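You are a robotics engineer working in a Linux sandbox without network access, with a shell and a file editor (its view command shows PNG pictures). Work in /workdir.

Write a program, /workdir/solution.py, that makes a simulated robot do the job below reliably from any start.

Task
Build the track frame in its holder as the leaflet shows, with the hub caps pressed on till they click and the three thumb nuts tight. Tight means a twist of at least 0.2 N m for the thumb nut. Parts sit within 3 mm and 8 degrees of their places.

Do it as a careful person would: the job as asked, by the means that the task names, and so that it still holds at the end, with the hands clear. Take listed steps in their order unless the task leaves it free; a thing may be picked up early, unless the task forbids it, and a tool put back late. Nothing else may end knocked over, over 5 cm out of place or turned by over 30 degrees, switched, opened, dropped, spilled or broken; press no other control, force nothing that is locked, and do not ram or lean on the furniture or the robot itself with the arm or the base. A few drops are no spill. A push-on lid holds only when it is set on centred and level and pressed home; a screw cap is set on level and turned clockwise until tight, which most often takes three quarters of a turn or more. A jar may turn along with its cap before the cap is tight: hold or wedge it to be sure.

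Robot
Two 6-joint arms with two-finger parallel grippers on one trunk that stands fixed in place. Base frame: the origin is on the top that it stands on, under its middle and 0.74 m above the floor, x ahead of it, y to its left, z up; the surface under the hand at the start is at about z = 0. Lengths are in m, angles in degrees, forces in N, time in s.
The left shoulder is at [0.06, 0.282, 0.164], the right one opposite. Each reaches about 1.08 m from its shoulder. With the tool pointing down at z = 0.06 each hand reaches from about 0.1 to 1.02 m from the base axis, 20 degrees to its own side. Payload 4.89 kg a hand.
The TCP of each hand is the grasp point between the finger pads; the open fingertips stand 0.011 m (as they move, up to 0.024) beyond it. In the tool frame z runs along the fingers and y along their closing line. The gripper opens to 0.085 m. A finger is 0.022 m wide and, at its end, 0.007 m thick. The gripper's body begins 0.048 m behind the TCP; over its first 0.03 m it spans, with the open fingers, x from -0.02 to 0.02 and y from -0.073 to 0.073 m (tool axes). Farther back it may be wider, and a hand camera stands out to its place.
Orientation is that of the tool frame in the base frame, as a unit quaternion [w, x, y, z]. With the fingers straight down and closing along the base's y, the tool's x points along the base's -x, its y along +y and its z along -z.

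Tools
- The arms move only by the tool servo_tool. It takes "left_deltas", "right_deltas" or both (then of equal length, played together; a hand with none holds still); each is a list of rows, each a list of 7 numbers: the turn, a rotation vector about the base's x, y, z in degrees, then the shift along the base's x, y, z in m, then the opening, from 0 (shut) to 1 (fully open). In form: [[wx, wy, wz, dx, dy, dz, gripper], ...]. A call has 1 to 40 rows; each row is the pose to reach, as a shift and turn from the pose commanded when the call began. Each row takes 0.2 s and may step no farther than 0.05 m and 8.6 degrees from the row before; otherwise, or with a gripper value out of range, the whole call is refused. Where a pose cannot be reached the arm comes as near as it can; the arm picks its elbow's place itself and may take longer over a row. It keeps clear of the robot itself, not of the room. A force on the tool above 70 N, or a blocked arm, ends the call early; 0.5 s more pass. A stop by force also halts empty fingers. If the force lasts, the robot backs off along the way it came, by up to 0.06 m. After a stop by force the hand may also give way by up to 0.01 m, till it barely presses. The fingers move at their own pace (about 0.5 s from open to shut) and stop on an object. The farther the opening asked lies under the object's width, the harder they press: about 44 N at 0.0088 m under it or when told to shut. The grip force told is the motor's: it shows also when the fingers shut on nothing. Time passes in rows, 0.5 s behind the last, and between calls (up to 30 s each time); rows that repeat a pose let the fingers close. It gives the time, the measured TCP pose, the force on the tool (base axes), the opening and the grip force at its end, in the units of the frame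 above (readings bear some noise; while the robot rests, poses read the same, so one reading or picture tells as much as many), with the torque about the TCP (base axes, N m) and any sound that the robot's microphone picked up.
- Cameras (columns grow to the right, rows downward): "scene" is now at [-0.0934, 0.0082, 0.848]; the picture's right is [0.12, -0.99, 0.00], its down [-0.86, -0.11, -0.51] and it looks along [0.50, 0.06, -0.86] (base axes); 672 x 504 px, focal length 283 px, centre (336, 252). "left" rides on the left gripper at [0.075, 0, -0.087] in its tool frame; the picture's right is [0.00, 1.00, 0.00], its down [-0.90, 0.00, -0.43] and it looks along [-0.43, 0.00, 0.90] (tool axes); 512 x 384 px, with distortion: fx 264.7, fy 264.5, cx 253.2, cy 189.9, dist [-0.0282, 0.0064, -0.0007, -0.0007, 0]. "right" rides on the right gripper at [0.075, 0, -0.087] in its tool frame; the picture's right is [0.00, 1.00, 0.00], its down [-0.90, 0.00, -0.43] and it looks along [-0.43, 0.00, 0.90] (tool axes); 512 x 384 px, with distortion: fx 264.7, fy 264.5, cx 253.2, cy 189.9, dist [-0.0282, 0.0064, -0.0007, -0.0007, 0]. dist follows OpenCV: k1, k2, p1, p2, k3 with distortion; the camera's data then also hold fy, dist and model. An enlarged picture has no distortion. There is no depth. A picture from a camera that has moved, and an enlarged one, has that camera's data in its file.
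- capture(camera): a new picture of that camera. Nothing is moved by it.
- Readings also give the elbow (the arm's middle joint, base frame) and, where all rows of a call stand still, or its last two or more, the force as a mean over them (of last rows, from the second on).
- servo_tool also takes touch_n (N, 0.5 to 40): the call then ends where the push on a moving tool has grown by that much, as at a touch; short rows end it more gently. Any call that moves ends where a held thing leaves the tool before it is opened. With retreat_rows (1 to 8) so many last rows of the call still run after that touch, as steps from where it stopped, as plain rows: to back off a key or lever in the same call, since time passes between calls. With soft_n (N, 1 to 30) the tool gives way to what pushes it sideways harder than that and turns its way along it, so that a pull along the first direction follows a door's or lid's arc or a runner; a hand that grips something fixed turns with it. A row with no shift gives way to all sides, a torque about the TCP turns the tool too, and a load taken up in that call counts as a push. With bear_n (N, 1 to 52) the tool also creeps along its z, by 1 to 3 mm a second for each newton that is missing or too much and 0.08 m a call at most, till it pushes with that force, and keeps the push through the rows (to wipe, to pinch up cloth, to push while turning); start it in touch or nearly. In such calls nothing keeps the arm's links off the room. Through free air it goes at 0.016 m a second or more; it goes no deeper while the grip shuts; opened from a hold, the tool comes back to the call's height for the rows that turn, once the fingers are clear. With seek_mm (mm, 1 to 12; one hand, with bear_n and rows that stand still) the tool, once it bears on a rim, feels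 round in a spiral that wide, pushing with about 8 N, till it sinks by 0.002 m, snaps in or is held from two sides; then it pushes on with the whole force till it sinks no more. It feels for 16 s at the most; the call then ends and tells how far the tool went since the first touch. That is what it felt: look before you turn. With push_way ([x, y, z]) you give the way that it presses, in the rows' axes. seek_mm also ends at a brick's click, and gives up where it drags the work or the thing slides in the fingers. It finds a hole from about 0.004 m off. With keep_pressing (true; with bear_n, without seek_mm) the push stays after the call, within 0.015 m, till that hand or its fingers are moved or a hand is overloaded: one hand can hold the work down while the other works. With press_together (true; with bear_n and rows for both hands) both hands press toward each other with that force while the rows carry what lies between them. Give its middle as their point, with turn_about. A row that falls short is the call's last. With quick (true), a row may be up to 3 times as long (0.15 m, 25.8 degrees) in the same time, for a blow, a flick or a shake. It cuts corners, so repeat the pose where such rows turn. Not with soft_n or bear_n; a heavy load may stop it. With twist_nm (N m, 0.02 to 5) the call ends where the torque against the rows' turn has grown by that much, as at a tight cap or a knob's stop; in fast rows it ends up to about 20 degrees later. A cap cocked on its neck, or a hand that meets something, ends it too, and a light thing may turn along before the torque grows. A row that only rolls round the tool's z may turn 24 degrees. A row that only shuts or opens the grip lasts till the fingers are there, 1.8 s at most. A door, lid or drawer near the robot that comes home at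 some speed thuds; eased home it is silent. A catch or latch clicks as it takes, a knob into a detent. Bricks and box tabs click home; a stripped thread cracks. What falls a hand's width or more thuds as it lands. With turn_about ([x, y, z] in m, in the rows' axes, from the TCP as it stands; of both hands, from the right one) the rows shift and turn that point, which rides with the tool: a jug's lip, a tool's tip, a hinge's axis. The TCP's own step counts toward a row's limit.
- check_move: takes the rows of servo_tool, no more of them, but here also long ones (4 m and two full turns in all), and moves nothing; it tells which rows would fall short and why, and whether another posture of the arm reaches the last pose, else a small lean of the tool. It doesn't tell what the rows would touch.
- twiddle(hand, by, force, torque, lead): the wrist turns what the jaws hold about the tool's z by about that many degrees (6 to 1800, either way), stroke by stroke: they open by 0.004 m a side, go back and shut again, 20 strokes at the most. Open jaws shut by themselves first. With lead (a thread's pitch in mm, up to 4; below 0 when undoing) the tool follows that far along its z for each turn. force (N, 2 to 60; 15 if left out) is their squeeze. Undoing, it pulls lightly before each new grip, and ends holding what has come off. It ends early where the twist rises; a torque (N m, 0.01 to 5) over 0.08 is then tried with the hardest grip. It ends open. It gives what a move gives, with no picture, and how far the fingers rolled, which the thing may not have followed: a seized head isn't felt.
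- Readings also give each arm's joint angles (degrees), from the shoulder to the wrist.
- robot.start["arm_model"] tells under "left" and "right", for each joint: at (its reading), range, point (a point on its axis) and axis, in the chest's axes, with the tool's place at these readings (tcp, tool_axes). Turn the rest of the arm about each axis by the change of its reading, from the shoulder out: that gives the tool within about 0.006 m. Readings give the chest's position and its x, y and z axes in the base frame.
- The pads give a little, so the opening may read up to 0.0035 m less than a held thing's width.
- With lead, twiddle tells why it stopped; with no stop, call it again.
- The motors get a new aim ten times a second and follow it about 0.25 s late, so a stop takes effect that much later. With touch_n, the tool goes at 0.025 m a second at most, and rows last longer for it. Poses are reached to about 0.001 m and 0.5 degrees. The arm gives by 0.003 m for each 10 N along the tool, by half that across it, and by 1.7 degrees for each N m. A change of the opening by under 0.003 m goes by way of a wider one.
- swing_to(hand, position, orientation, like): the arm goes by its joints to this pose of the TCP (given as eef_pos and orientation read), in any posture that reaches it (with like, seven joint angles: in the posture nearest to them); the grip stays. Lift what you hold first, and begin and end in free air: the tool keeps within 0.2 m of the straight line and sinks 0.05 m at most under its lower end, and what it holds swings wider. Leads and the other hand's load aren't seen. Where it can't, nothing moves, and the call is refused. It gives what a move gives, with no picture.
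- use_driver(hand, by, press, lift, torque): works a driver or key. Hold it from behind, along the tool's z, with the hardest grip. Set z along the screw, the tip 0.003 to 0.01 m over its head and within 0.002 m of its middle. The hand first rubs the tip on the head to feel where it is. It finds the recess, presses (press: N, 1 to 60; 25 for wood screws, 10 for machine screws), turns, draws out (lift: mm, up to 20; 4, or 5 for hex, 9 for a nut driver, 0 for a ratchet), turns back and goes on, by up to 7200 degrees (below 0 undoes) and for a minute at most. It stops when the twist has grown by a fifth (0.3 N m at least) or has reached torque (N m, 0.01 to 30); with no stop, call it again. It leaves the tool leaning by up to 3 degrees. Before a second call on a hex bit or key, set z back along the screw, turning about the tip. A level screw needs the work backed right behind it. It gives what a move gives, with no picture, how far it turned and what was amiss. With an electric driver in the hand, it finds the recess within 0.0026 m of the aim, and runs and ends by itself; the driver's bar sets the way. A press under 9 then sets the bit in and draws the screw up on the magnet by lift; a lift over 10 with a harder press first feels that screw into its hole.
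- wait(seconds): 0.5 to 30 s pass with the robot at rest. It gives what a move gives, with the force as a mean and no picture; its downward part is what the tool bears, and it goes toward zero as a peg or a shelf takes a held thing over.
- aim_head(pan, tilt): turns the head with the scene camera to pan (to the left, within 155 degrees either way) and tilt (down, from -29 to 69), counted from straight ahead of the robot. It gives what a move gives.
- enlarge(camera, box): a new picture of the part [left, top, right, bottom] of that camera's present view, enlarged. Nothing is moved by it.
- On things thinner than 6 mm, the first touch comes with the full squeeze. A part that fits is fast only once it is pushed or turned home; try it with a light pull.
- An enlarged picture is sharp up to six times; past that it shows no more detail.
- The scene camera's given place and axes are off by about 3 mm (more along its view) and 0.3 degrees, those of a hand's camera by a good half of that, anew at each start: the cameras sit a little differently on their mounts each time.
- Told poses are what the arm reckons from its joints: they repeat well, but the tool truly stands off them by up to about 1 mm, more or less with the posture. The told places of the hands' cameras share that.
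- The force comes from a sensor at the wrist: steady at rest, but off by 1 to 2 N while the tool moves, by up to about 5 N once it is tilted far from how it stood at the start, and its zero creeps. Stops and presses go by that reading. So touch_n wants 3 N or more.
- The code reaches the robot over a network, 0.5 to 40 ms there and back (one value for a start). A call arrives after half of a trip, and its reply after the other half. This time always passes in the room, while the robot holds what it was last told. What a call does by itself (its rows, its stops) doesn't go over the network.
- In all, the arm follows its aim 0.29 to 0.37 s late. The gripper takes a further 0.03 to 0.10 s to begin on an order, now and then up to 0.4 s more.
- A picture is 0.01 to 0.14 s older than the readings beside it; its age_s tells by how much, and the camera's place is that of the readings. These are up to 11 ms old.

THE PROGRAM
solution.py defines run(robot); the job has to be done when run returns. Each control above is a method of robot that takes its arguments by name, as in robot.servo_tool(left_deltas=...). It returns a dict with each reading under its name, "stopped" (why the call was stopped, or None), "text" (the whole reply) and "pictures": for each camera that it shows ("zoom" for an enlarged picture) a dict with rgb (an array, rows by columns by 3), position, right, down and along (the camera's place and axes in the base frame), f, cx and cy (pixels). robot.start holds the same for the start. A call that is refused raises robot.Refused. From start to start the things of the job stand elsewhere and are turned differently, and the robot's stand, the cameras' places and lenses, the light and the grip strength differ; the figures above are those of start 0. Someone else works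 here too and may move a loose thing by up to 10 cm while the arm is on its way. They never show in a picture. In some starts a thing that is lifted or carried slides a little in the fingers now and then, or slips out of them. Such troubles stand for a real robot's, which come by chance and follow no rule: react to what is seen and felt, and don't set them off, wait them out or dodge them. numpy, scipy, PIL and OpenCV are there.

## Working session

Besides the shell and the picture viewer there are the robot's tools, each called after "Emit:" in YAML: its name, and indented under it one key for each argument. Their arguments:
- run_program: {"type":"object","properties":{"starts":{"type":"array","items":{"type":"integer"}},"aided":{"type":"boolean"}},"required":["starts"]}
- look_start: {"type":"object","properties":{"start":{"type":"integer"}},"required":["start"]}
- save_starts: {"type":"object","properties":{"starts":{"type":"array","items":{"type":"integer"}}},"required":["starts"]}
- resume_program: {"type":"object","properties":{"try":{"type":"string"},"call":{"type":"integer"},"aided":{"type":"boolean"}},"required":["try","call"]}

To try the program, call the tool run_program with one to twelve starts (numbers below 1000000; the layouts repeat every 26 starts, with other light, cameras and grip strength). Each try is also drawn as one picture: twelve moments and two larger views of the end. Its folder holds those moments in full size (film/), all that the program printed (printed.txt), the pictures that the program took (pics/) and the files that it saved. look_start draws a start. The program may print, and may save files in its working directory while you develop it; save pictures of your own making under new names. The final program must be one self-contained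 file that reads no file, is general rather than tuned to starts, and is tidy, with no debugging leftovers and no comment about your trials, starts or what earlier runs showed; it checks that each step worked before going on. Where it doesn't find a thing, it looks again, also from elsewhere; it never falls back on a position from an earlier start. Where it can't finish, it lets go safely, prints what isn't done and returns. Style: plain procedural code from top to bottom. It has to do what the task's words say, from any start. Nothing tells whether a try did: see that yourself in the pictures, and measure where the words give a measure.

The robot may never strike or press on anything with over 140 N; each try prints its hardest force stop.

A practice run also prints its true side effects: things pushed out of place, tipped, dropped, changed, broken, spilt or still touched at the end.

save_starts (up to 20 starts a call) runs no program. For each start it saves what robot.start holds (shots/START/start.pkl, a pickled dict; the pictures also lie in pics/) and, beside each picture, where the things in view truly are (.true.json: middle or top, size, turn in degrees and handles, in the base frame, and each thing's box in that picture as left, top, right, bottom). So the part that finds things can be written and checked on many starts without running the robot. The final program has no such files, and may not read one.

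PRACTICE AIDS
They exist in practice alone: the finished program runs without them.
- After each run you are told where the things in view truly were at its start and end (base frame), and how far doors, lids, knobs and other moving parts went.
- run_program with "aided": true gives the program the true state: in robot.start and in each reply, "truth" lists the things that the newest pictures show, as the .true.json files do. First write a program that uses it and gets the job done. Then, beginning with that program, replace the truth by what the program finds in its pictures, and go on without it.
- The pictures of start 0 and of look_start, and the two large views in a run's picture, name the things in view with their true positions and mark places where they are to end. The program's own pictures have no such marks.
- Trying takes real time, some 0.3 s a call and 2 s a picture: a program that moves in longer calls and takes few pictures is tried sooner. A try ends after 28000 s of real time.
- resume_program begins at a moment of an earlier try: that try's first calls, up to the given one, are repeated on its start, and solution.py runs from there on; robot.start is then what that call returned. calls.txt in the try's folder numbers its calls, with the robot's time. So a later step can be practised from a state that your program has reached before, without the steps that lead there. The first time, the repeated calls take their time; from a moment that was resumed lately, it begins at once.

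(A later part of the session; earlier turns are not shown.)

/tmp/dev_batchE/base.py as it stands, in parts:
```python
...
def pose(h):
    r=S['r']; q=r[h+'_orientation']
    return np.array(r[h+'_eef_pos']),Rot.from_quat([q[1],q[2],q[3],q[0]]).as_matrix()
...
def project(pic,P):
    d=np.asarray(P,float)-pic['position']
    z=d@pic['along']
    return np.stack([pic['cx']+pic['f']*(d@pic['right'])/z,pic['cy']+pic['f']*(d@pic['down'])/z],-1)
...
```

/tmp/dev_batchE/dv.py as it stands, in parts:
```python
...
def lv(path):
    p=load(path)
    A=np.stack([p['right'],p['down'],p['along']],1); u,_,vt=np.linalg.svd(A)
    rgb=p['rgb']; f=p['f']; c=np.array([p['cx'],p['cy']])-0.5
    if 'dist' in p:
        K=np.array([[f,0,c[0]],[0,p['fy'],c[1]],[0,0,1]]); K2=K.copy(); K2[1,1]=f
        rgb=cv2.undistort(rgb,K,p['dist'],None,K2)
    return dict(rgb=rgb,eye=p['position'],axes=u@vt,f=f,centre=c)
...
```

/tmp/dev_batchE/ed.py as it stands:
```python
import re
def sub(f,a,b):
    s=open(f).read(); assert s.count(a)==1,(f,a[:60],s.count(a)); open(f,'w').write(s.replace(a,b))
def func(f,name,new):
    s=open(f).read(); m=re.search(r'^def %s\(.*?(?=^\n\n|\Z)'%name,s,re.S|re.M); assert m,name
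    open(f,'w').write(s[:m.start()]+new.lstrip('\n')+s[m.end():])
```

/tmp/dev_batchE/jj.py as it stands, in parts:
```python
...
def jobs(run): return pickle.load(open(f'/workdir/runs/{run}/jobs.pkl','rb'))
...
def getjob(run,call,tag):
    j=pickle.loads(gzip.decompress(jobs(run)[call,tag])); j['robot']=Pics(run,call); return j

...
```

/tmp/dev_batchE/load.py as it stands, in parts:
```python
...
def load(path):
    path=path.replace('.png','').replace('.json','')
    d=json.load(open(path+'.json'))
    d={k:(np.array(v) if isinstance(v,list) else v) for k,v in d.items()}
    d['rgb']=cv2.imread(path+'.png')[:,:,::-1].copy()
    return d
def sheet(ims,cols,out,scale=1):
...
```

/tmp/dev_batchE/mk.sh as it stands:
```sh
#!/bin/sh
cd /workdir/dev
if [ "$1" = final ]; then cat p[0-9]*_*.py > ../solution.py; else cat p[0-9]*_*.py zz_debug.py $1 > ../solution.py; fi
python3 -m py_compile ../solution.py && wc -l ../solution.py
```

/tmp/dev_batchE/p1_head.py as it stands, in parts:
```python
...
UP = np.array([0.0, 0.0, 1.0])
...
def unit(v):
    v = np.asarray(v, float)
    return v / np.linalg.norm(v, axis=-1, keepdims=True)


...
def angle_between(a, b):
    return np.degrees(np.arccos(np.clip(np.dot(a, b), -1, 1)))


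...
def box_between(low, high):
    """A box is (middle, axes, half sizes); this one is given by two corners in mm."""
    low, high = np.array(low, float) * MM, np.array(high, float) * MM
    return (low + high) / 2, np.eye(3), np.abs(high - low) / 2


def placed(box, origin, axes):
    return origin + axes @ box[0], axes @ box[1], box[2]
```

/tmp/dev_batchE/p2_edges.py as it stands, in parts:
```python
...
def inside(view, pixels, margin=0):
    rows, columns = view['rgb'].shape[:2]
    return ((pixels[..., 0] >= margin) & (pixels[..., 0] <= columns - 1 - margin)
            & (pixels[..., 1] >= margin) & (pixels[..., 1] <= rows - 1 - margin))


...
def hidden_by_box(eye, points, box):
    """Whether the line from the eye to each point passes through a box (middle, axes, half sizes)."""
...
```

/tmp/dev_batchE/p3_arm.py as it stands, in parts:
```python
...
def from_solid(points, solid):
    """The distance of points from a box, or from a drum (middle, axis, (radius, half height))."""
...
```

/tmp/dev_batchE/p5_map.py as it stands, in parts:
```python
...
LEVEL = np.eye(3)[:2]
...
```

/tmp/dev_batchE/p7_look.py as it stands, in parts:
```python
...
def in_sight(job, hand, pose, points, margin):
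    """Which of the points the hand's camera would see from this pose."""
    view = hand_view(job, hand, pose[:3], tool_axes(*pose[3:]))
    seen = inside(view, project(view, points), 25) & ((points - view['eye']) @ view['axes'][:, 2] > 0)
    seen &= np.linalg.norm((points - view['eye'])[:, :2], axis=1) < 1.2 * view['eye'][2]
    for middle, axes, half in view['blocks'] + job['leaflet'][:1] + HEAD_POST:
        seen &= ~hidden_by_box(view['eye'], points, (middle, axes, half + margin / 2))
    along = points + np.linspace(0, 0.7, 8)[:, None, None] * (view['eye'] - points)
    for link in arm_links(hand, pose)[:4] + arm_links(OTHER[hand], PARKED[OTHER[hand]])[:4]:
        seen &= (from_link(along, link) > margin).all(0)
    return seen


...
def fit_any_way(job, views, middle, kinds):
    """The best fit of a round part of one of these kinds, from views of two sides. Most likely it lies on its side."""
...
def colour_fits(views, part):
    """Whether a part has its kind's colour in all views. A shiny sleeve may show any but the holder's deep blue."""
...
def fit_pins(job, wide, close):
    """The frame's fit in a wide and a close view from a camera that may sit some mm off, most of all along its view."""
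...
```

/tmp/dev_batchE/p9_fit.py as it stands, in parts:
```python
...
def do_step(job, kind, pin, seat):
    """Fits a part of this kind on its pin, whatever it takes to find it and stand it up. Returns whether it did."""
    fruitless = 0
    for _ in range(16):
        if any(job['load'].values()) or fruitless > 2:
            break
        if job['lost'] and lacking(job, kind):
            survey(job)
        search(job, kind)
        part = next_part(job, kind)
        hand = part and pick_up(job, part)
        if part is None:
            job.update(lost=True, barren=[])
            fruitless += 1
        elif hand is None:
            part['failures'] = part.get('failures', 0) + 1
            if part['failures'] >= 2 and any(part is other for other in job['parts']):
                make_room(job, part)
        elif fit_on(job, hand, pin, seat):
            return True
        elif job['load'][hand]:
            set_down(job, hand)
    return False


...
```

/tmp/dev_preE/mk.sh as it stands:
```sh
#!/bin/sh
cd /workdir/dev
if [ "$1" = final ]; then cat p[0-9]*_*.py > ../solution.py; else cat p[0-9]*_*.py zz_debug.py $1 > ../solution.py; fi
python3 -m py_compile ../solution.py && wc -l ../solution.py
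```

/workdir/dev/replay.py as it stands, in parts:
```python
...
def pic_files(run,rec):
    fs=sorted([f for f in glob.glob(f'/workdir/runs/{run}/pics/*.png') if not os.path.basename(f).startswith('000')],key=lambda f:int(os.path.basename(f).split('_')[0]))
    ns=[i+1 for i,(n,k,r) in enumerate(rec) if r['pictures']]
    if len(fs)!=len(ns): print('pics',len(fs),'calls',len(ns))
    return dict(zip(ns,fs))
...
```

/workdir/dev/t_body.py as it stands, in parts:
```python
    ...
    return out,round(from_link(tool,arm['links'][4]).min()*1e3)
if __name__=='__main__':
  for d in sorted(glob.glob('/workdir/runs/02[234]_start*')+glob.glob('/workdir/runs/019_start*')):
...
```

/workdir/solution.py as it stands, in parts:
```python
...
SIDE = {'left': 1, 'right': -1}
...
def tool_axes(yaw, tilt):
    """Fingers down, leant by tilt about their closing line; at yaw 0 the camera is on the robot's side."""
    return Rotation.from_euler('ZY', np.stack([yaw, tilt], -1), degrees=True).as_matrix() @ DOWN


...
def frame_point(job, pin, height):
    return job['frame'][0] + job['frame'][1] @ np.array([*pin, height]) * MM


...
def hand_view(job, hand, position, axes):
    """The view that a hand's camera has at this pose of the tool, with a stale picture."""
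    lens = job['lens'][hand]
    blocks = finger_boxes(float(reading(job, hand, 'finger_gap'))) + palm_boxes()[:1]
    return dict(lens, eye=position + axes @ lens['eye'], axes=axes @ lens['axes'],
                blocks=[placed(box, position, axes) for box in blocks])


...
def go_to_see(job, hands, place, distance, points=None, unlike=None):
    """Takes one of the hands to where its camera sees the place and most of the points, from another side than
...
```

View /workdir/runs/029_start43/film.png

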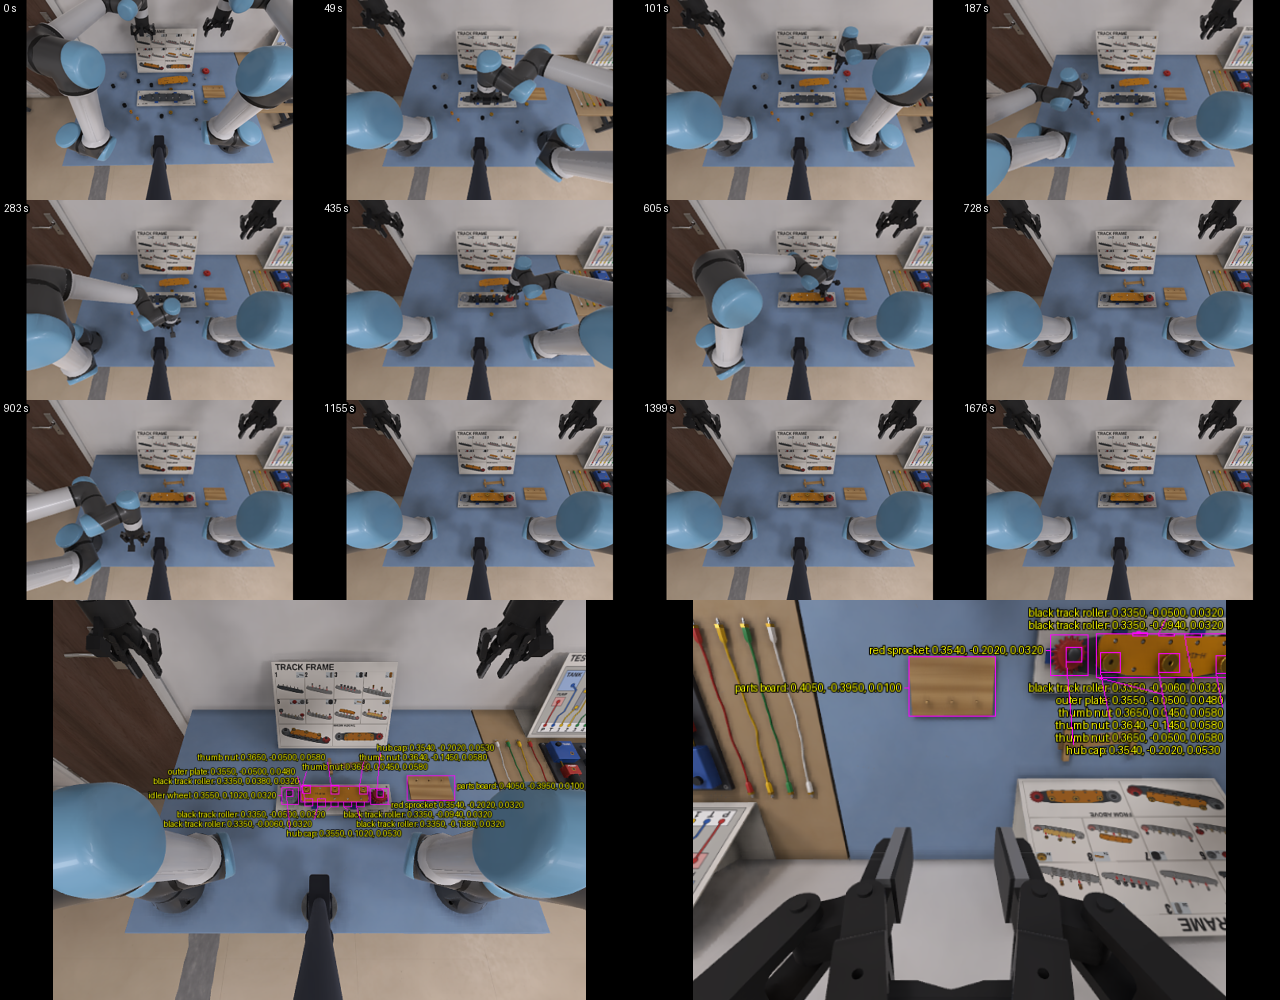

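```bash
cd /workdir; cp solution.py /tmp/solution_batchE.py; ls runs/029_start43 runs/029_start43/film; python3 - <<'E'
import glob,re
for d in sorted(glob.glob('/workdir/runs/029*')):
    L=[l.split() for l in open(d+'/calls.txt') if l[0].isdigit()]
    t=[float(l[1]) for l in L]
    heads=[int(l[0]) for l in L if l[3]=='aim_head']
    print(d[-2:],'aim_head at',heads,'servo',sum(l[3]=='servo_tool' for l in L),'pics',sum(l[3] in('capture','enlarge') for l in L))
E
head -3 runs/029_start43/calls.txt
```

```text
runs/029_start43:
calls.txt
film
film.png
pics
printed.txt
solution.py

runs/029_start43/film:
00_0s.png
01_49s.png
02_101s.png
03_187s.png
04_283s.png
05_435s.png
06_605s.png
07_728s.png
08_902s.png
09_1155s.png
10_1399s.png
11_1676s.png
25 aim_head at [3, 31, 373] servo 570 pics 152
26 aim_head at [3, 31, 383] servo 545 pics 139
39 aim_head at [3, 31, 405] servo 506 pics 146
40 aim_head at [3, 31, 363] servo 556 pics 133
41 aim_head at [3, 31, 379] servo 484 pics 143
42 aim_head at [3, 31, 417] servo 498 pics 189
43 aim_head at [3, 31, 200, 379, 510, 790, 831, 996] servo 680 pics 459
44 aim_head at [3, 31, 402] servo 580 pics 146
45 aim_head at [3, 37, 377] servo 569 pics 151
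46 aim_head at [3, 31, 355] servo 541 pics 133
47 aim_head at [3, 31, 426] servo 563 pics 155
48 aim_head at [3, 31, 422] servo 610 pics 161
1 2.9 s servo_tool
2 4.8 s servo_tool
3 5.8 s aim_head
```

```bash
cd /workdir/runs/029_start43; ls pics | grep png | awk -F_ '{print $1}' | tr '\n' ' ' | cut -c1-300; echo; ls pics | sed -n '1,12p' | tr '\n' ' '; echo; awk '$4!="servo_tool"{printf "%s%s ", $1, substr($4,1,1)} END{print ""}' calls.txt | cut -c1-2600; cat /workdir/dev/load.py
```

```text
000 000 000 005 006 007 008 009 010 011 014 015 017 018 021 022 026 027 029 030 033 034 037 038 039 040 041 042 043 046 047 048 049 052 053 069 070 080 081 088 091 092 1000 1001 1002 1003 1007 1008 1009 1010 1013 1014 1015 1016 1019 1020 1021 1022 1024 1025 1026 1027 102 1030 1031 1032 1033 1037 103

000_left.json 000_left.png 000_right.json 000_right.png 000_scene.json 000_scene.png 005_scene.json 005_scene.png 006_zoom.json 006_zoom.png 007_zoom.json 007_zoom.png 
3a 4c 5e 6e 7e 8e 9e 10e 12c 13e 15c 16e 18c 19e 22c 23e 25c 26e 28c 29e 31a 32c 33e 34e 35e 36e 37e 38e 40e 41e 42e 43e 45c 46e 59c 60e 68e 69e 75e 77c 78e 86e 87e 93e 95c 96e 98e 106e 107e 113e 116c 117e 125e 126e 132e 134c 135e 143e 144e 150e 152c 153e 161e 162e 168e 170c 171e 179c 180e 188e 189e 195e 197c 198e 200a 201c 202e 203e 204e 205e 206e 207e 209c 210e 218e 219e 225e 227c 228e 236e 237e 243e 245c 246e 254e 255e 261e 263c 264e 272e 273e 279e 282c 283e 291e 292e 298e 300c 301e 314c 315e 323e 324e 330e 336c 337e 345e 346e 352e 358c 359c 360e 368c 369e 370c 371e 377e 379a 380c 381e 382e 383e 384e 385e 386e 388e 389e 390e 391e 393e 394e 395e 396e 399e 400e 401e 402e 404c 405e 407e 409c 410e 418e 419e 502e 505c 506e 508e 510a 511c 512e 513e 514e 515e 516e 517e 519e 520e 521e 522e 524e 525e 526e 527e 530e 531e 532e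 533e 535e 536e 537e 538e 540e 541e 542e 543e 546e 547e 548e 549e 552e 553e 554e 555e 557e 558e 559e 560e 563c 564e 566e 569e 570e 571e 572e 574e 575e 576e 577e 580e 581e 582e 583e 585c 586e 588e 590c 591e 593e 596e 597e 598e 599e 602e 603e 604e 605e 607c 608e 610e 614e 615e 616e 617e 619e 620e 621e 622e 625e 626e 627e 628e 631e 632e 633e 634e 636e 637e 638e 639e 643e 644e 645e 646e 648e 649e 650e 651e 654e 655e 656e 657e 660e 661e 662e 663e 666e 667e 668e 669e 672e 673e 674e 675e 677e 678e 679e 680e 684c 685e 694e 695e 788e 790a 791c 792e 793e 794e 795e 796e 797e 799e 800e 801e 802e 804e 805e 806e 807e 810e 811e 812e 813e 815e 816e 817e 818e 820c 821e 823e 826c 827e 829e 831a 832c 833e 834e 835e 836e 837e 838e 840e 841e 842e 843e 845e 846e 847e 848e 851e 852e 853e 854e 856e 857e 858e 859e 862c 863e 865e 867e 868e 869e 870e 873e 874e 875e 876e 878e 879e 880e 881e 883e 884e 885e 886e 888e 889e 890e 891e 893e 894e 895e 896e 899e 900e 901e 902e 904c 905e 907e 910e 911e 912e 913e 916e 917e 918e 919e 921c 922e 924e 928e 929e 930e 931e 933e 934e 935e 936e 938e 939e 940e 941e 943e 944e 945e 946e 950e 951e 952e 953e 955e 956e 957e 958e 961e 962e 963e 964e 966e 967e 968e 969e 972e 973e 974e 975e 979e 980e 981e 982e 985e 986e 987e 988e 991e 992e 993e 994e 996a 997c 998e 999e 1000e 1001e 1002e 1003e 1005e 1006e 1007e 1008e 1010e 1011e 1012e 1013e 1016e 1017e 1018e 1019e 1021e 1022e 1023e 1024e 1026c 1027e 1029e 1032c 1033e 1035e 1043e 1044e 1053c 1054e 1062e 1063e 1146e 
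import json,numpy as np,cv2
def load(path):
    path=path.replace('.png','').replace('.json','')
    d=json.load(open(path+'.json'))
    d={k:(np.array(v) if isinstance(v,list) else v) for k,v in d.items()}
    d['rgb']=cv2.imread(path+'.png')[:,:,::-1].copy()
    return d
def sheet(ims,cols,out,scale=1):
    ims=[cv2.resize(i,None,fx=scale,fy=scale,interpolation=cv2.INTER_AREA if scale<1 else cv2.INTER_CUBIC) if scale!=1 else i for i in ims]
    h=max(i.shape[0] for i in ims); w=max(i.shape[1] for i in ims)
    rows=(len(ims)+cols-1)//cols
    o=np.zeros((rows*h,cols*w,3),np.uint8)
    for k,i in enumerate(ims):
        if i.ndim==2: i=np.dstack([i]*3)
        o[k//cols*h:k//cols*h+i.shape[0],k%cols*w:k%cols*w+i.shape[1]]=i
    cv2.imwrite(out,o[:,:,::-1])
```

```bash
cd /workdir/dev; cat p6_parts.py
```

```text
# ---------------------------------------------------------------- finding the parts
# A part is a dict: kind, middle, axes and the score of its best sighting. It is 'sure' once it was seen whole and
# well, 'examined' once it was measured from close by and 'fitted' once it is on the frame.

WITHIN_REACH = (MAP_X > 0.04) | (np.abs(np.abs(MAP_Y) - 0.2) < 0.1)


def part_points(part, margin=0.0):
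    """Points whose hull covers a part."""
    middle, axes, half = part_solid(part)
    if part['kind'] == 'plate':
        return surface_points((middle, axes, half + margin), 0.009)
    rim = circle(0, half[0] + margin, 20)[0]
    return middle + np.vstack([rim + UP * sign * (half[1] + margin) for sign in (-1, 1)]) @ part['axes'].T


def box_points(boxes, margin):
    return [surface_points((middle, axes, half + margin), 0.03) for middle, axes, half in boxes]


def uncovered(chart, clouds):
    """The map's pixels that none of these convex clouds of points covers."""
    mask = np.ones(MAP_SIZE, np.uint8)
    for points in clouds:
        paint_out(mask, chart, points)
    return mask > 0


def cover(chart, mask, part):
    """The share of a part's picture that lies in the mask, and how well the two fit each other."""
    hull = cv2.convexHull(np.round(project(chart, part_points(part))).astype(np.int32))[:, 0]
    low, high = hull.min(0) - 6, hull.max(0) + 7
    if low.min() < 0 or (high > MAP_SIZE[::-1]).any():
        return 0.0, 0.0
    near = mask[low[1]:high[1], low[0]:high[0]]
    within = cv2.fillConvexPoly(np.zeros(near.shape, np.uint8), hull - low, 1)
    both, around = (near & (within > 0)).sum(), cv2.dilate(within, disc(11)) > 0
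    return both / within.sum(), both / (near & around | (within > 0)).sum()


def ground_under(job, place):
    """The height of what a round part would stand on there."""
    boxes = job['board'][:1] + [placed(box, *job['frame']) for box in HOLDER]
    boxes += [part_solid(part) for part in job['parts'] if part['kind'] == 'plate']
    tops = [middle[2] + half[2] for middle, axes, half in boxes
            if (np.abs((place - middle) @ axes)[:2] < half[:2]).all()]
    return max(tops, default=0.0)


def resting_poses(kind):
    """The ways that a round part can rest on a level top: its axis and the height of its middle."""
    shape = PARTS[kind]
    poses = [(axis, shape['height'] / 2 * MM) for axis in ([UP] if shape['either_way'] else [UP, -UP])]
    return poses + [(heading(yaw), shape['radius'] * MM) for yaw in range(0, 180 if shape['either_way'] else 360, 15)]


def name_patch(job, chart, odd, pixel, kinds):
    """The part that best explains the odd patch at this pixel. Of a shiny sleeve little looks odd."""
    tries = []
    for kind in kinds:
        for axis, height in resting_poses(kind):
            level, axes = ground_under(job, onto_level(chart, pixel, MAP_Z)) + height, axes_along(axis)
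            spans = LEVEL * (0.016 if kind in ('sleeve', 'idler', 'sprocket') else 0.011)
            middle, edges = best_place([chart], PARTS[kind], onto_level(chart, pixel, level), axes, spans, 0.001)
            part = dict(kind=kind, middle=middle, axes=axes, edges=edges)
            fit = cover(chart, odd, part)[1]
            tries.append((edges + 0.5 * (min(3 * fit, 0.6) if kind == 'sleeve' else fit) + 0.06 * (axis[2] > 0), part))
    return max(tries, key=lambda found: found[0], default=(0.0, None))


def find_round_parts(job, chart, changed=None):
    """The round parts that lie about on a map, and the mask of where any part would have shown.

    On the holder only what is yellow, red or has changed since the last survey stands out.
    """
    searched = chart['clear'] & WITHIN_REACH & under(table_box(job), -0.01)
    searched &= uncovered(chart, box_points(job['leaflet'][:1], 0.004))
    plain = uncovered(chart, box_points([placed(HOLDER[0], *job['frame'])] + job['rests'], 0.004))
    built = uncovered(chart, box_points([placed(box_between((-35, -184, 12), (35, 184, 66)), *job['frame'])], 0))
    built &= uncovered(chart, [part_points(part, 0.005) for part in job['parts'] if part['kind'] == 'plate'])
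    odd = built & (chart['yellow'] | chart['red'] | plain & ~chart['table'] & ~chart['wood'])
    if changed is not None:
        odd |= changed & ~(plain & built)
    odd = opened(closed(opened(odd & searched, 3), 7), 5)
    searched &= plain & built
    left, parts = odd.astype(np.uint8), []
    for _ in range(40):
        _, radius, _, pixel = cv2.minMaxLoc(cv2.distanceTransform(left, cv2.DIST_L2, 5))
        if radius < 2.8:
            break
        near = np.hypot(*np.mgrid[-30:31, -30:31]) <= radius + 1
        colour = next((name for name in COLOURED
                       if cv2.getRectSubPix(chart[name].view(np.uint8), (61, 61), pixel)[near].mean() > 0.25), 'dark')
        kinds = [kind for kind in COLOURED[colour] if 0.3 < radius / PARTS[kind]['radius'] < 1.9]
        score, part = name_patch(job, chart, odd, pixel, kinds)
        cv2.circle(left, pixel, int(radius) + 4, 0, -1)
        if score > 0.8 and part['edges'] > 0.5 and not any(overlapping(part, other) for other in parts):
            paint_out(left, chart, part_points(part, 0.004))
            parts.append(dict(part, score=score, examined=False,
                              sure=score > 0.97 and cover(chart, searched, part)[0] > 0.9))
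    return parts, searched


def overlapping(part, other):
    radii = PARTS[part['kind']]['radius'] + PARTS[other['kind']]['radius']
    return np.linalg.norm(part['middle'] - other['middle']) < (radii / 2 + 9) * MM


def apart(part, other):
    return np.linalg.norm(part['middle'] - other['middle']) > 0.009


def find_plate(job, chart):
    """The plate is the long yellow patch; its holes tell which way round it lies."""
    yellow = chart['yellow'] & under(table_box(job)) & uncovered(chart, box_points(job['leaflet'][:1], 0.004))
    pixel, yaw, contrast = best_rectangle(yellow, (56, 220), 8)
    if contrast < 0.5:
        return None
    tries = []
    for axes in (turn(UP, yaw + more + half) for more in (-1.5, 0, 1.5) for half in (0, 180)):
        tries.append((*best_place([chart], PARTS['plate'], onto_level(chart, pixel, 0.015), axes,
                                  LEVEL * 0.009, 0.001), axes))
    middle, edges, axes = max(tries, key=lambda found: found[1])
    fit = fit_body([chart], PARTS['plate'], middle, axes, LEVEL * 0.002, [UP], (2.0, 1.5, 1.0))
    return dict(kind='plate', middle=fit['middle'], axes=fit['axes'], score=edges, sure=True, examined=False)


def loose_parts(job):
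    return [part for part in job['parts']
            if 'fitted' not in part and all(part is not load for load in job['load'].values())]


def forget(job, part):
    job['parts'] = [other for other in job['parts'] if other is not part]


def dismiss(job, part):
    """Forgets a part that is not where it seemed to be. If that was sure, someone has moved it."""
    forget(job, part)
    job['barren'].append(part['middle'])
    job['lost'] |= bool(part['sure'])


def loose_round_parts(job):
    return [part for part in loose_parts(job) if part['kind'] != 'plate']


def update_parts(job, chart, changed=None, keep=None):
    """Brings the list of parts up to what a map shows. A part that it misses is first doubted, then forgotten."""
    found, searched = find_round_parts(job, chart, changed)
    known = loose_round_parts(job)
    for part in (part for part in known if part is not keep):
        new = max((new for new in found if overlapping(part, new)), key=lambda new: new['score'], default=None)
        if new and (new['sure'], new['score']) > (part['sure'], part['score']):
            part.update(new)
        elif not new and cover(chart, searched, part)[0] > 0.95:
            if not part['sure']:
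                forget(job, part)
            part.update(sure=False, examined=False, score=0.8)
    for new in found:
        vain_looks = sum(np.linalg.norm(new['middle'] - place) < 0.014 for place in job['barren'])
        if vain_looks < (2 if new['sure'] else 1) and not any(overlapping(part, new) for part in known):
            job['parts'].append(new)
    kept = []
    for part in sorted(loose_round_parts(job), key=lambda part: (part is not keep, not part['sure'], -part['score'])):
        if any(overlapping(part, other) and not (part['examined'] and apart(part, other)) for other in kept):
            forget(job, part)
        else:
            kept.append(part)
    job['unseen'] &= ~cv2.erode(searched.view(np.uint8), disc(31)).view(bool)


def surplus(job, kind):
    """How many more parts of this kind are known for sure than the leaflet asks for."""
    return sum(part['kind'] == kind and part['sure'] for part in job['parts']) - sum(step[0] == kind for step in STEPS)


def lacking(job, kind):
    return surplus(job, kind) < 0


def used_up(job, kind):
    return (sum(part['kind'] == kind and 'fitted' in part for part in job['parts'])
            == sum(step[0] == kind for step in STEPS))


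def on_holder(job, part):
    return (np.abs((part['middle'] - job['frame'][0]) @ job['frame'][1])[:2] < HOLDER[0][2][:2]).all()
```

```bash
cd /workdir/dev; cat > t43.py <<'E'
import glob,json,numpy as np,cv2,sys
from load import load,sheet
import dv
from dv import *
R='/workdir/runs/029_start43/'
files=sorted(glob.glob(R+'pics/*.png'),key=lambda f:int(f.split('/')[-1].split('_')[0]))[3:]
calls=[(int(l.split()[0]),l.split()[3]) for l in open(R+'calls.txt') if l.split()[3] in('capture','enlarge')]
assert len(files)==len(calls),(len(files),len(calls))
P={c[0]:f for c,f in zip(calls,files)}
nut=np.array([0.424,-0.089,0.01])
if __name__=='__main__':
    ims=[]
    for c,f in P.items():
        if c<379: continue
        v=lv(f); u=project(v,nut); d=(nut-v['eye'])@v['axes'][:,2]
        if d>0 and inside(v,u[None],8)[0] and v['f']/d>2400:
            r=v['f']/d*0.03; im=cv2.getRectSubPix(v['rgb'],(int(2*r),int(2*r)),tuple(map(float,u))); im=cv2.resize(im,(170,170),interpolation=cv2.INTER_AREA)
            cv2.putText(im,str(c),(2,14),0,.5,(255,0,0),1); ims.append(im)
    print(len(ims)); sheet(ims[:42],7,'/tmp/s43.png')
E
python3 t43.py
```

```text
12
```

View /tmp/s43.png

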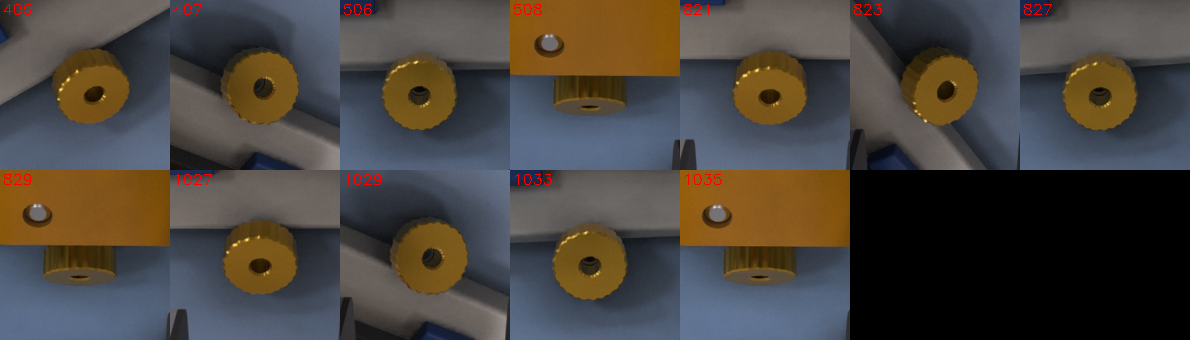

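```bash
cd /workdir/dev; cat > t43b.py <<'E'
from t43 import *
job=dict(board=[],frame=(np.array([0.355,-0.05,0]),np.eye(3)),parts=[])
for pair in ((405,407),(506,508),(821,823),(827,829),(1033,1035),(506,405),(827,823)):
    views=[lv(P[c]) for c in pair]
    fit=fit_any_way(job,views,nut,['nut'])
    print(pair,np.round(fit['middle']*1e3,1),fit['axes'][:,2].round(2),'share%.2f'%fit['share'],colour_fits(views,fit),'elev',[round(float(90-angle_between(unit(v['eye']-nut),UP))) for v in views],flush=True)
E
timeout 500 python3 t43b.py; grep -n "def hidden_by_box" -A12 p2_edges.py; grep -n "^HOLDER" -A4 p5_map.py; grep -n "go_to_see\|in_sight" p*.py
```

```text
(405, 407) [424.8 -90.2  12.7] [0.91 0.42 0.  ] share0.40 True elev [83, 49]
(506, 508) [426.9 -90.9   7.5] [0.12 0.01 0.99] share0.57 True elev [77, 49]
(821, 823) [424.  -87.4  11.5] [ 0.62 -0.05  0.78] share0.49 True elev [85, 49]
(827, 829) [427.1 -90.9   8.8] [ 0.05 -0.01  1.  ] share0.53 True elev [79, 49]
(1033, 1035) [426.6 -90.8  11.7] [ 0.48 -0.    0.88] share0.56 True elev [78, 49]
(506, 405) [425.4 -87.6  12.7] [ 0.91 -0.41  0.  ] share0.36 True elev [77, 83]
(827, 823) [424.7 -90.7   8. ] [ 0.49 -0.    0.87] share0.54 True elev [79, 49]
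48:def hidden_by_box(eye, points, box):
49-    """Whether the line from the eye to each point passes through a box (middle, axes, half sizes)."""
50-    middle, axes, half = box
51-    start = (eye - middle) @ axes
52-    step = (points - eye) @ axes
53-    step = np.where(np.abs(step) < 1e-9, 1e-9, step)
54-    a, b = (-half - start) / step, (half - start) / step
55-    enter, leave = np.minimum(a, b).max(-1), np.maximum(a, b).min(-1)
56-    return (enter < leave) & (enter < 1) & (leave > 0)
57-
58-
59-def circle(middle, radius, count):
60-    angles = np.linspace(0, 2 * np.pi, count, endpoint=False)
8:HOLDER = [box_between((-61, -198, 0), (61, 198, 12)), box_between((-29, -186, 12), (29, 186, 20))] + [
9-    box_between((-44, y - 15, 12), (44, y + 15, 20)) for y in (-66, 66)]
10-RESTS = [box_between((-36, y - 6, -15), (36, y + 6, -3)) for y in (-63, 63)]
11-MAP_CORNER, MAP_SIZE, MAP_Z = np.array([-0.15, -0.85]), (1100, 1700), 0.012
12-MAP_X, MAP_Y = np.meshgrid(*[corner + np.arange(size, dtype=np.float32) * np.float32(MM)
p7_look.py:101:def in_sight(job, hand, pose, points, margin):
p7_look.py:114:def go_to_see(job, hands, place, distance, points=None, unlike=None):
p7_look.py:126:            seen = in_sight(job, hand, pose, np.vstack([place, place if points is None else points]), 0.016)
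p7_look.py:160:            hand = go_to_see(job, SIDE, part['middle'], 0.19)
p7_look.py:169:            hand = go_to_see(job, SIDE, np.array([MAP_X[spot], MAP_Y[spot], MAP_Z]), 0.27, points)
p7_look.py:293:    if go_to_see(job, [hand], part['middle'], 0.19, unlike=views[0]['eye']):
p8_grasp.py:140:    hand = ready[0] if ready else go_to_see(job, SIDE, part['middle'], 0.19)
p9_fit.py:145:        if go_to_see(job, [hand], middle, 0.19, unlike=views[0]['eye']):
```

```bash
cd /workdir/dev; cat > t43b.py <<'E'
from t43 import *
import pickle
job=dict(board=[],frame=(np.array([0.355,-0.05,0]),np.eye(3)),parts=[])
mount={}
for pairs in (((12,13),(15,16),(18,19)),((22,23),(25,26),(28,29))):
    h=P[pairs[0][0]].split('_')[-1][:-4]; seen=[];ax=[]
    for a,b in pairs:
        w,c=lv(P[a]),lv(P[b]); fit=fit_pins(job,w,c); seen.append(fit['middle']); ax.append(w['axes'])
    sol=np.linalg.lstsq(np.vstack([np.hstack([LEVEL.T,-a]) for a in ax]),np.concatenate(seen),rcond=None)[0]
    mount[h]=sol[2:]; print(h,np.round(sol*1e3,1))
pickle.dump(mount,open('/tmp/m43.pkl','wb'))
def view(c):
    h=next(P[k].split('_')[-1][:-4] for k in sorted(P,reverse=True) if k<=c and 'zoom' not in P[k])
    v=lv(P[c]); return dict(v,eye=v['eye']+v['axes']@mount[h],hand=h)
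for pair in ((405,407),(506,508),(821,823),(827,829),(1033,1035),(506,407),(827,823),(506,),(827,),(1033,)):
    views=[view(c) for c in pair]
    fit=fit_any_way(job,views,nut,['nut'])
    print(pair,[v['hand'][0] for v in views],np.round(fit['middle']*1e3,1),fit['axes'][:,2].round(2),'share%.2f'%fit['share'],colour_fits(views,fit),flush=True)
E
timeout 560 python3 t43b.py
```

```text
left [ 3.546e+02 -4.980e+01 -1.300e+00 -2.000e-01  9.000e-01]
right [355.1 -50.5   1.5  -1.5  -0.8]
(405, 407) ['l', 'l'] [423.7 -88.6   9.2] [ 0.54 -0.02  0.84] share0.76 True
(506, 508) ['r', 'r'] [424.1 -89.3   9.8] [0.53 0.   0.85] share0.77 True
(821, 823) ['l', 'l'] [423.8 -88.4   9.7] [ 0.56 -0.04  0.83] share0.82 True
(827, 829) ['r', 'r'] [423.8 -89.4  10.5] [0.63 0.03 0.78] share0.59 True
(1033, 1035) ['r', 'r'] [424.7 -89.2  11.4] [ 0.49 -0.    0.87] share0.56 True
(506, 407) ['r', 'l'] [423.7 -89.2   8.6] [ 0.5  -0.02  0.87] share0.70 True
(827, 823) ['r', 'l'] [423.6 -89.1   8.8] [ 0.55 -0.03  0.84] share0.70 True
(506,) ['r'] [431.  -88.9  12.7] [-1.   -0.09  0.  ] share0.40 True
(827,) ['r'] [429.7 -93.2  12.7] [-0.72  0.69  0.  ] share0.36 True
(1033,) ['r'] [430.8 -91.7  12.7] [-0.88  0.47  0.  ] share0.37 True
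```

```bash
cd /workdir/dev; cat jj.py; sed -n 1,12p p5_map.py; python3 - <<'E'
from ed import *
sub('p5_map.py',"RESTS = [","BUILT = box_between((-35, -184, 12), (35, 184, 66))\nRESTS = [")
sub('p6_parts.py',"placed(box_between((-35, -184, 12), (35, 184, 66)), *job['frame'])","placed(BUILT, *job['frame'])")
sub('p7_look.py','''    along = points + np.linspace(0, 0.7, 8)''','''    built = placed(BUILT, *job['frame'])
    seen &= ~hidden_by_box(view['eye'], points, built) | (from_solid(points, built) < 0)
    along = points + np.linspace(0, 0.7, 8)''')
sub('p9_fit.py',"fruitless > 2","fruitless > 4")
E
grep -n "BUILT" p*.py; python3 - <<'E'
import pickle
J=pickle.load(open('/workdir/runs/022_start17/jobs.pkl','rb')); print(list(J)[-14:])
E
```

```text
"""job helpers for offline work"""
import pickle,gzip,sys
from dv import *
import rr,replay as rp
def jobs(run): return pickle.load(open(f'/workdir/runs/{run}/jobs.pkl','rb'))
class Pics:
    """serves recorded replies from a call number on"""
    def __init__(s,run,at):
        s.start,s.rec=rr.load(run); s.files=rp.pic_files(run,s.rec); s.i=at
    def __getattr__(s,name):
        def g(**k):
            n,k0,r=s.rec[s.i]; s.i+=1
            assert n==name,(s.i,n,name)
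            r=dict(r); r['pictures']={c:dict(p,rgb=cv2.imread(s.files[s.i])[...,::-1].copy()) for c,p in r['pictures'].items()}
            return r
        return g
def getjob(run,call,tag):
    j=pickle.loads(gzip.decompress(jobs(run)[call,tag])); j['robot']=Pics(run,call); return j

class Run:
    """views of any picture call of a run"""
    def __init__(s,run):
        s.run=run; s.p=Pics(run,0); s.rec=s.p.rec; s.jobs=jobs(run); s.log=open(f'/workdir/runs/{run}/log.txt').read().splitlines()
    def job(s,call):
        key=max((k for k in s.jobs if k[0]<=call),key=lambda k:k[0]); j=pickle.loads(gzip.decompress(s.jobs[key]))
        j['reply']=next(r for n,k,r in s.rec[:call][::-1] if 'left_eef_pos' in r and n not in('capture','enlarge'))
        j['robot']=s.p; s.p.i=call; return j
    def view(s,call):
        j=s.job(call-1); n,k,r=s.rec[call-1]
        return look(j,k['camera'],k.get('box'))
    def before(s,call,name='enlarge'): return next(c for c in range(call-1,0,-1) if s.rec[c-1][0]==name)
def overlay(view,fit,size=(400,300),colour=(0,255,0)):
    im=view['rgb'][...,::-1].copy()
    for u in outline(view,PARTS[fit['kind']],fit['middle'],fit['axes'])[1]: cv2.circle(im,tuple(np.round(u*16).astype(int)),22,colour,-1,cv2.LINE_AA,4)
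    return cv2.resize(im,size,interpolation=cv2.INTER_AREA)
def sheet(out,ims,cols):
    ims=list(ims)
    while len(ims)%cols: ims.append(0*ims[0])
    cv2.imwrite(out,np.vstack([np.hstack(ims[i:i+cols]) for i in range(0,len(ims),cols)]))

# ---------------------------------------------------------------- the table from above
# A map is a picture of one level, 1 mm to the pixel, whose rows run along x and whose columns run along y.

LEVEL = np.eye(3)[:2]
COLOURED = dict(red=['sprocket'], yellow=['top roller', 'nut'], dark=['roller', 'cap', 'sleeve', 'idler'])
BOARD = [box_between((-50, -75, 0), (50, 75, 8))] + [box_between((22, y - 4, 8), (32, y + 4, 19)) for y in (-45, 0, 45)]
HOLDER = [box_between((-61, -198, 0), (61, 198, 12)), box_between((-29, -186, 12), (29, 186, 20))] + [
    box_between((-44, y - 15, 12), (44, y + 15, 20)) for y in (-66, 66)]
RESTS = [box_between((-36, y - 6, -15), (36, y + 6, -3)) for y in (-63, 63)]
MAP_CORNER, MAP_SIZE, MAP_Z = np.array([-0.15, -0.85]), (1100, 1700), 0.012
MAP_X, MAP_Y = np.meshgrid(*[corner + np.arange(size, dtype=np.float32) * np.float32(MM)
p5_map.py:10:BUILT = box_between((-35, -184, 12), (35, 184, 66))
p6_parts.py:80:    built = uncovered(chart, box_points([placed(BUILT, *job['frame'])], 0))
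p7_look.py:108:    built = placed(BUILT, *job['frame'])
[(333, 'pick_up'), (334, 'examine'), (342, 'fit_on'), (354, 'survey'), (364, 'examine'), (368, 'pick_up'), (369, 'examine'), (376, 'fit_on'), (454, 'pick_up'), (455, 'examine'), (462, 'fit_on'), (550, 'pick_up'), (551, 'examine'), (560, 'fit_on')]
```

```bash
cd /workdir/dev; cat > t_see.py <<'E'
from jj import *
import dv,time
G=dv.__dict__; got=[]
G['go']=lambda job,hand,pose:(got.append((hand,pose)),None)[1]; G['set_gap']=lambda *a:0
NEW=G['BUILT']; OLD=box_between((0,0,-900),(1,1,-899))
def eye(job,hand,pose): return hand_view(job,hand,pose[:3],tool_axes(*pose[3:]))['eye']
for run in ('022_start17','022_start13','022_start20'):
    key=[k for k in jobs(run) if k[1]=='examine'][-3]; job=getjob(run,*key); res={'old':[0,0,0],'new':[0,0,0]}; angles=[]
    for x,y,z in ((69,-39,10),(50,100,19),(-50,0,19),(-72,90,9),(0,210,9),(72,-170,9),(40,0,19),(10,0,58),(-20,44,32)):
        place=frame_point(job,(x,y),z)
        for hand in SIDE:
            for name,box in (('old',OLD),('new',NEW)):
                G['BUILT']=box; got.clear(); h=go_to_see(job,[hand],place,0.19,unlike=place+np.array([0.03,0,0.14]))
                if h:
                    e=eye(job,*got[0]); res[name][0]+=1
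                    res[name][1]+=bool(hidden_by_box(e,place[None],placed(NEW,*job['frame']))[0] and abs(x)>35)
                    if name=='new': angles.append(round(float(angle_between(unit(e-place),unit((0.03,0,0.14))))))
                else: res[name][2]+=1
    print(run,'found/hidden/none',res,'angle to first view',sorted(angles),flush=True)
E
timeout 560 python3 t_see.py; ./mk.sh final; awk 'length>120{print FNR": "length}' ../solution.py
```

```text
022_start17 found/hidden/none {'old': [18, 6, 0], 'new': [18, 0, 0]} angle to first view [42, 42, 42, 42, 47, 48, 48, 48, 48, 48, 48, 51, 51, 52, 52, 52, 52, 52]
022_start13 found/hidden/none {'old': [18, 6, 0], 'new': [18, 0, 0]} angle to first view [42, 42, 42, 42, 47, 47, 47, 47, 47, 47, 48, 51, 53, 53, 53, 53, 53, 53]
022_start20 found/hidden/none {'old': [18, 8, 0], 'new': [18, 0, 0]} angle to first view [42, 42, 42, 42, 47, 48, 51, 51, 53, 53, 53, 53, 53, 53, 53, 53, 53, 53]
2050 ../solution.py
```

```bash
cd /workdir; cp -r dev /tmp/dev_batchF; grep -c "development only\|pickle\|open(" solution.py
```

```text
0
```

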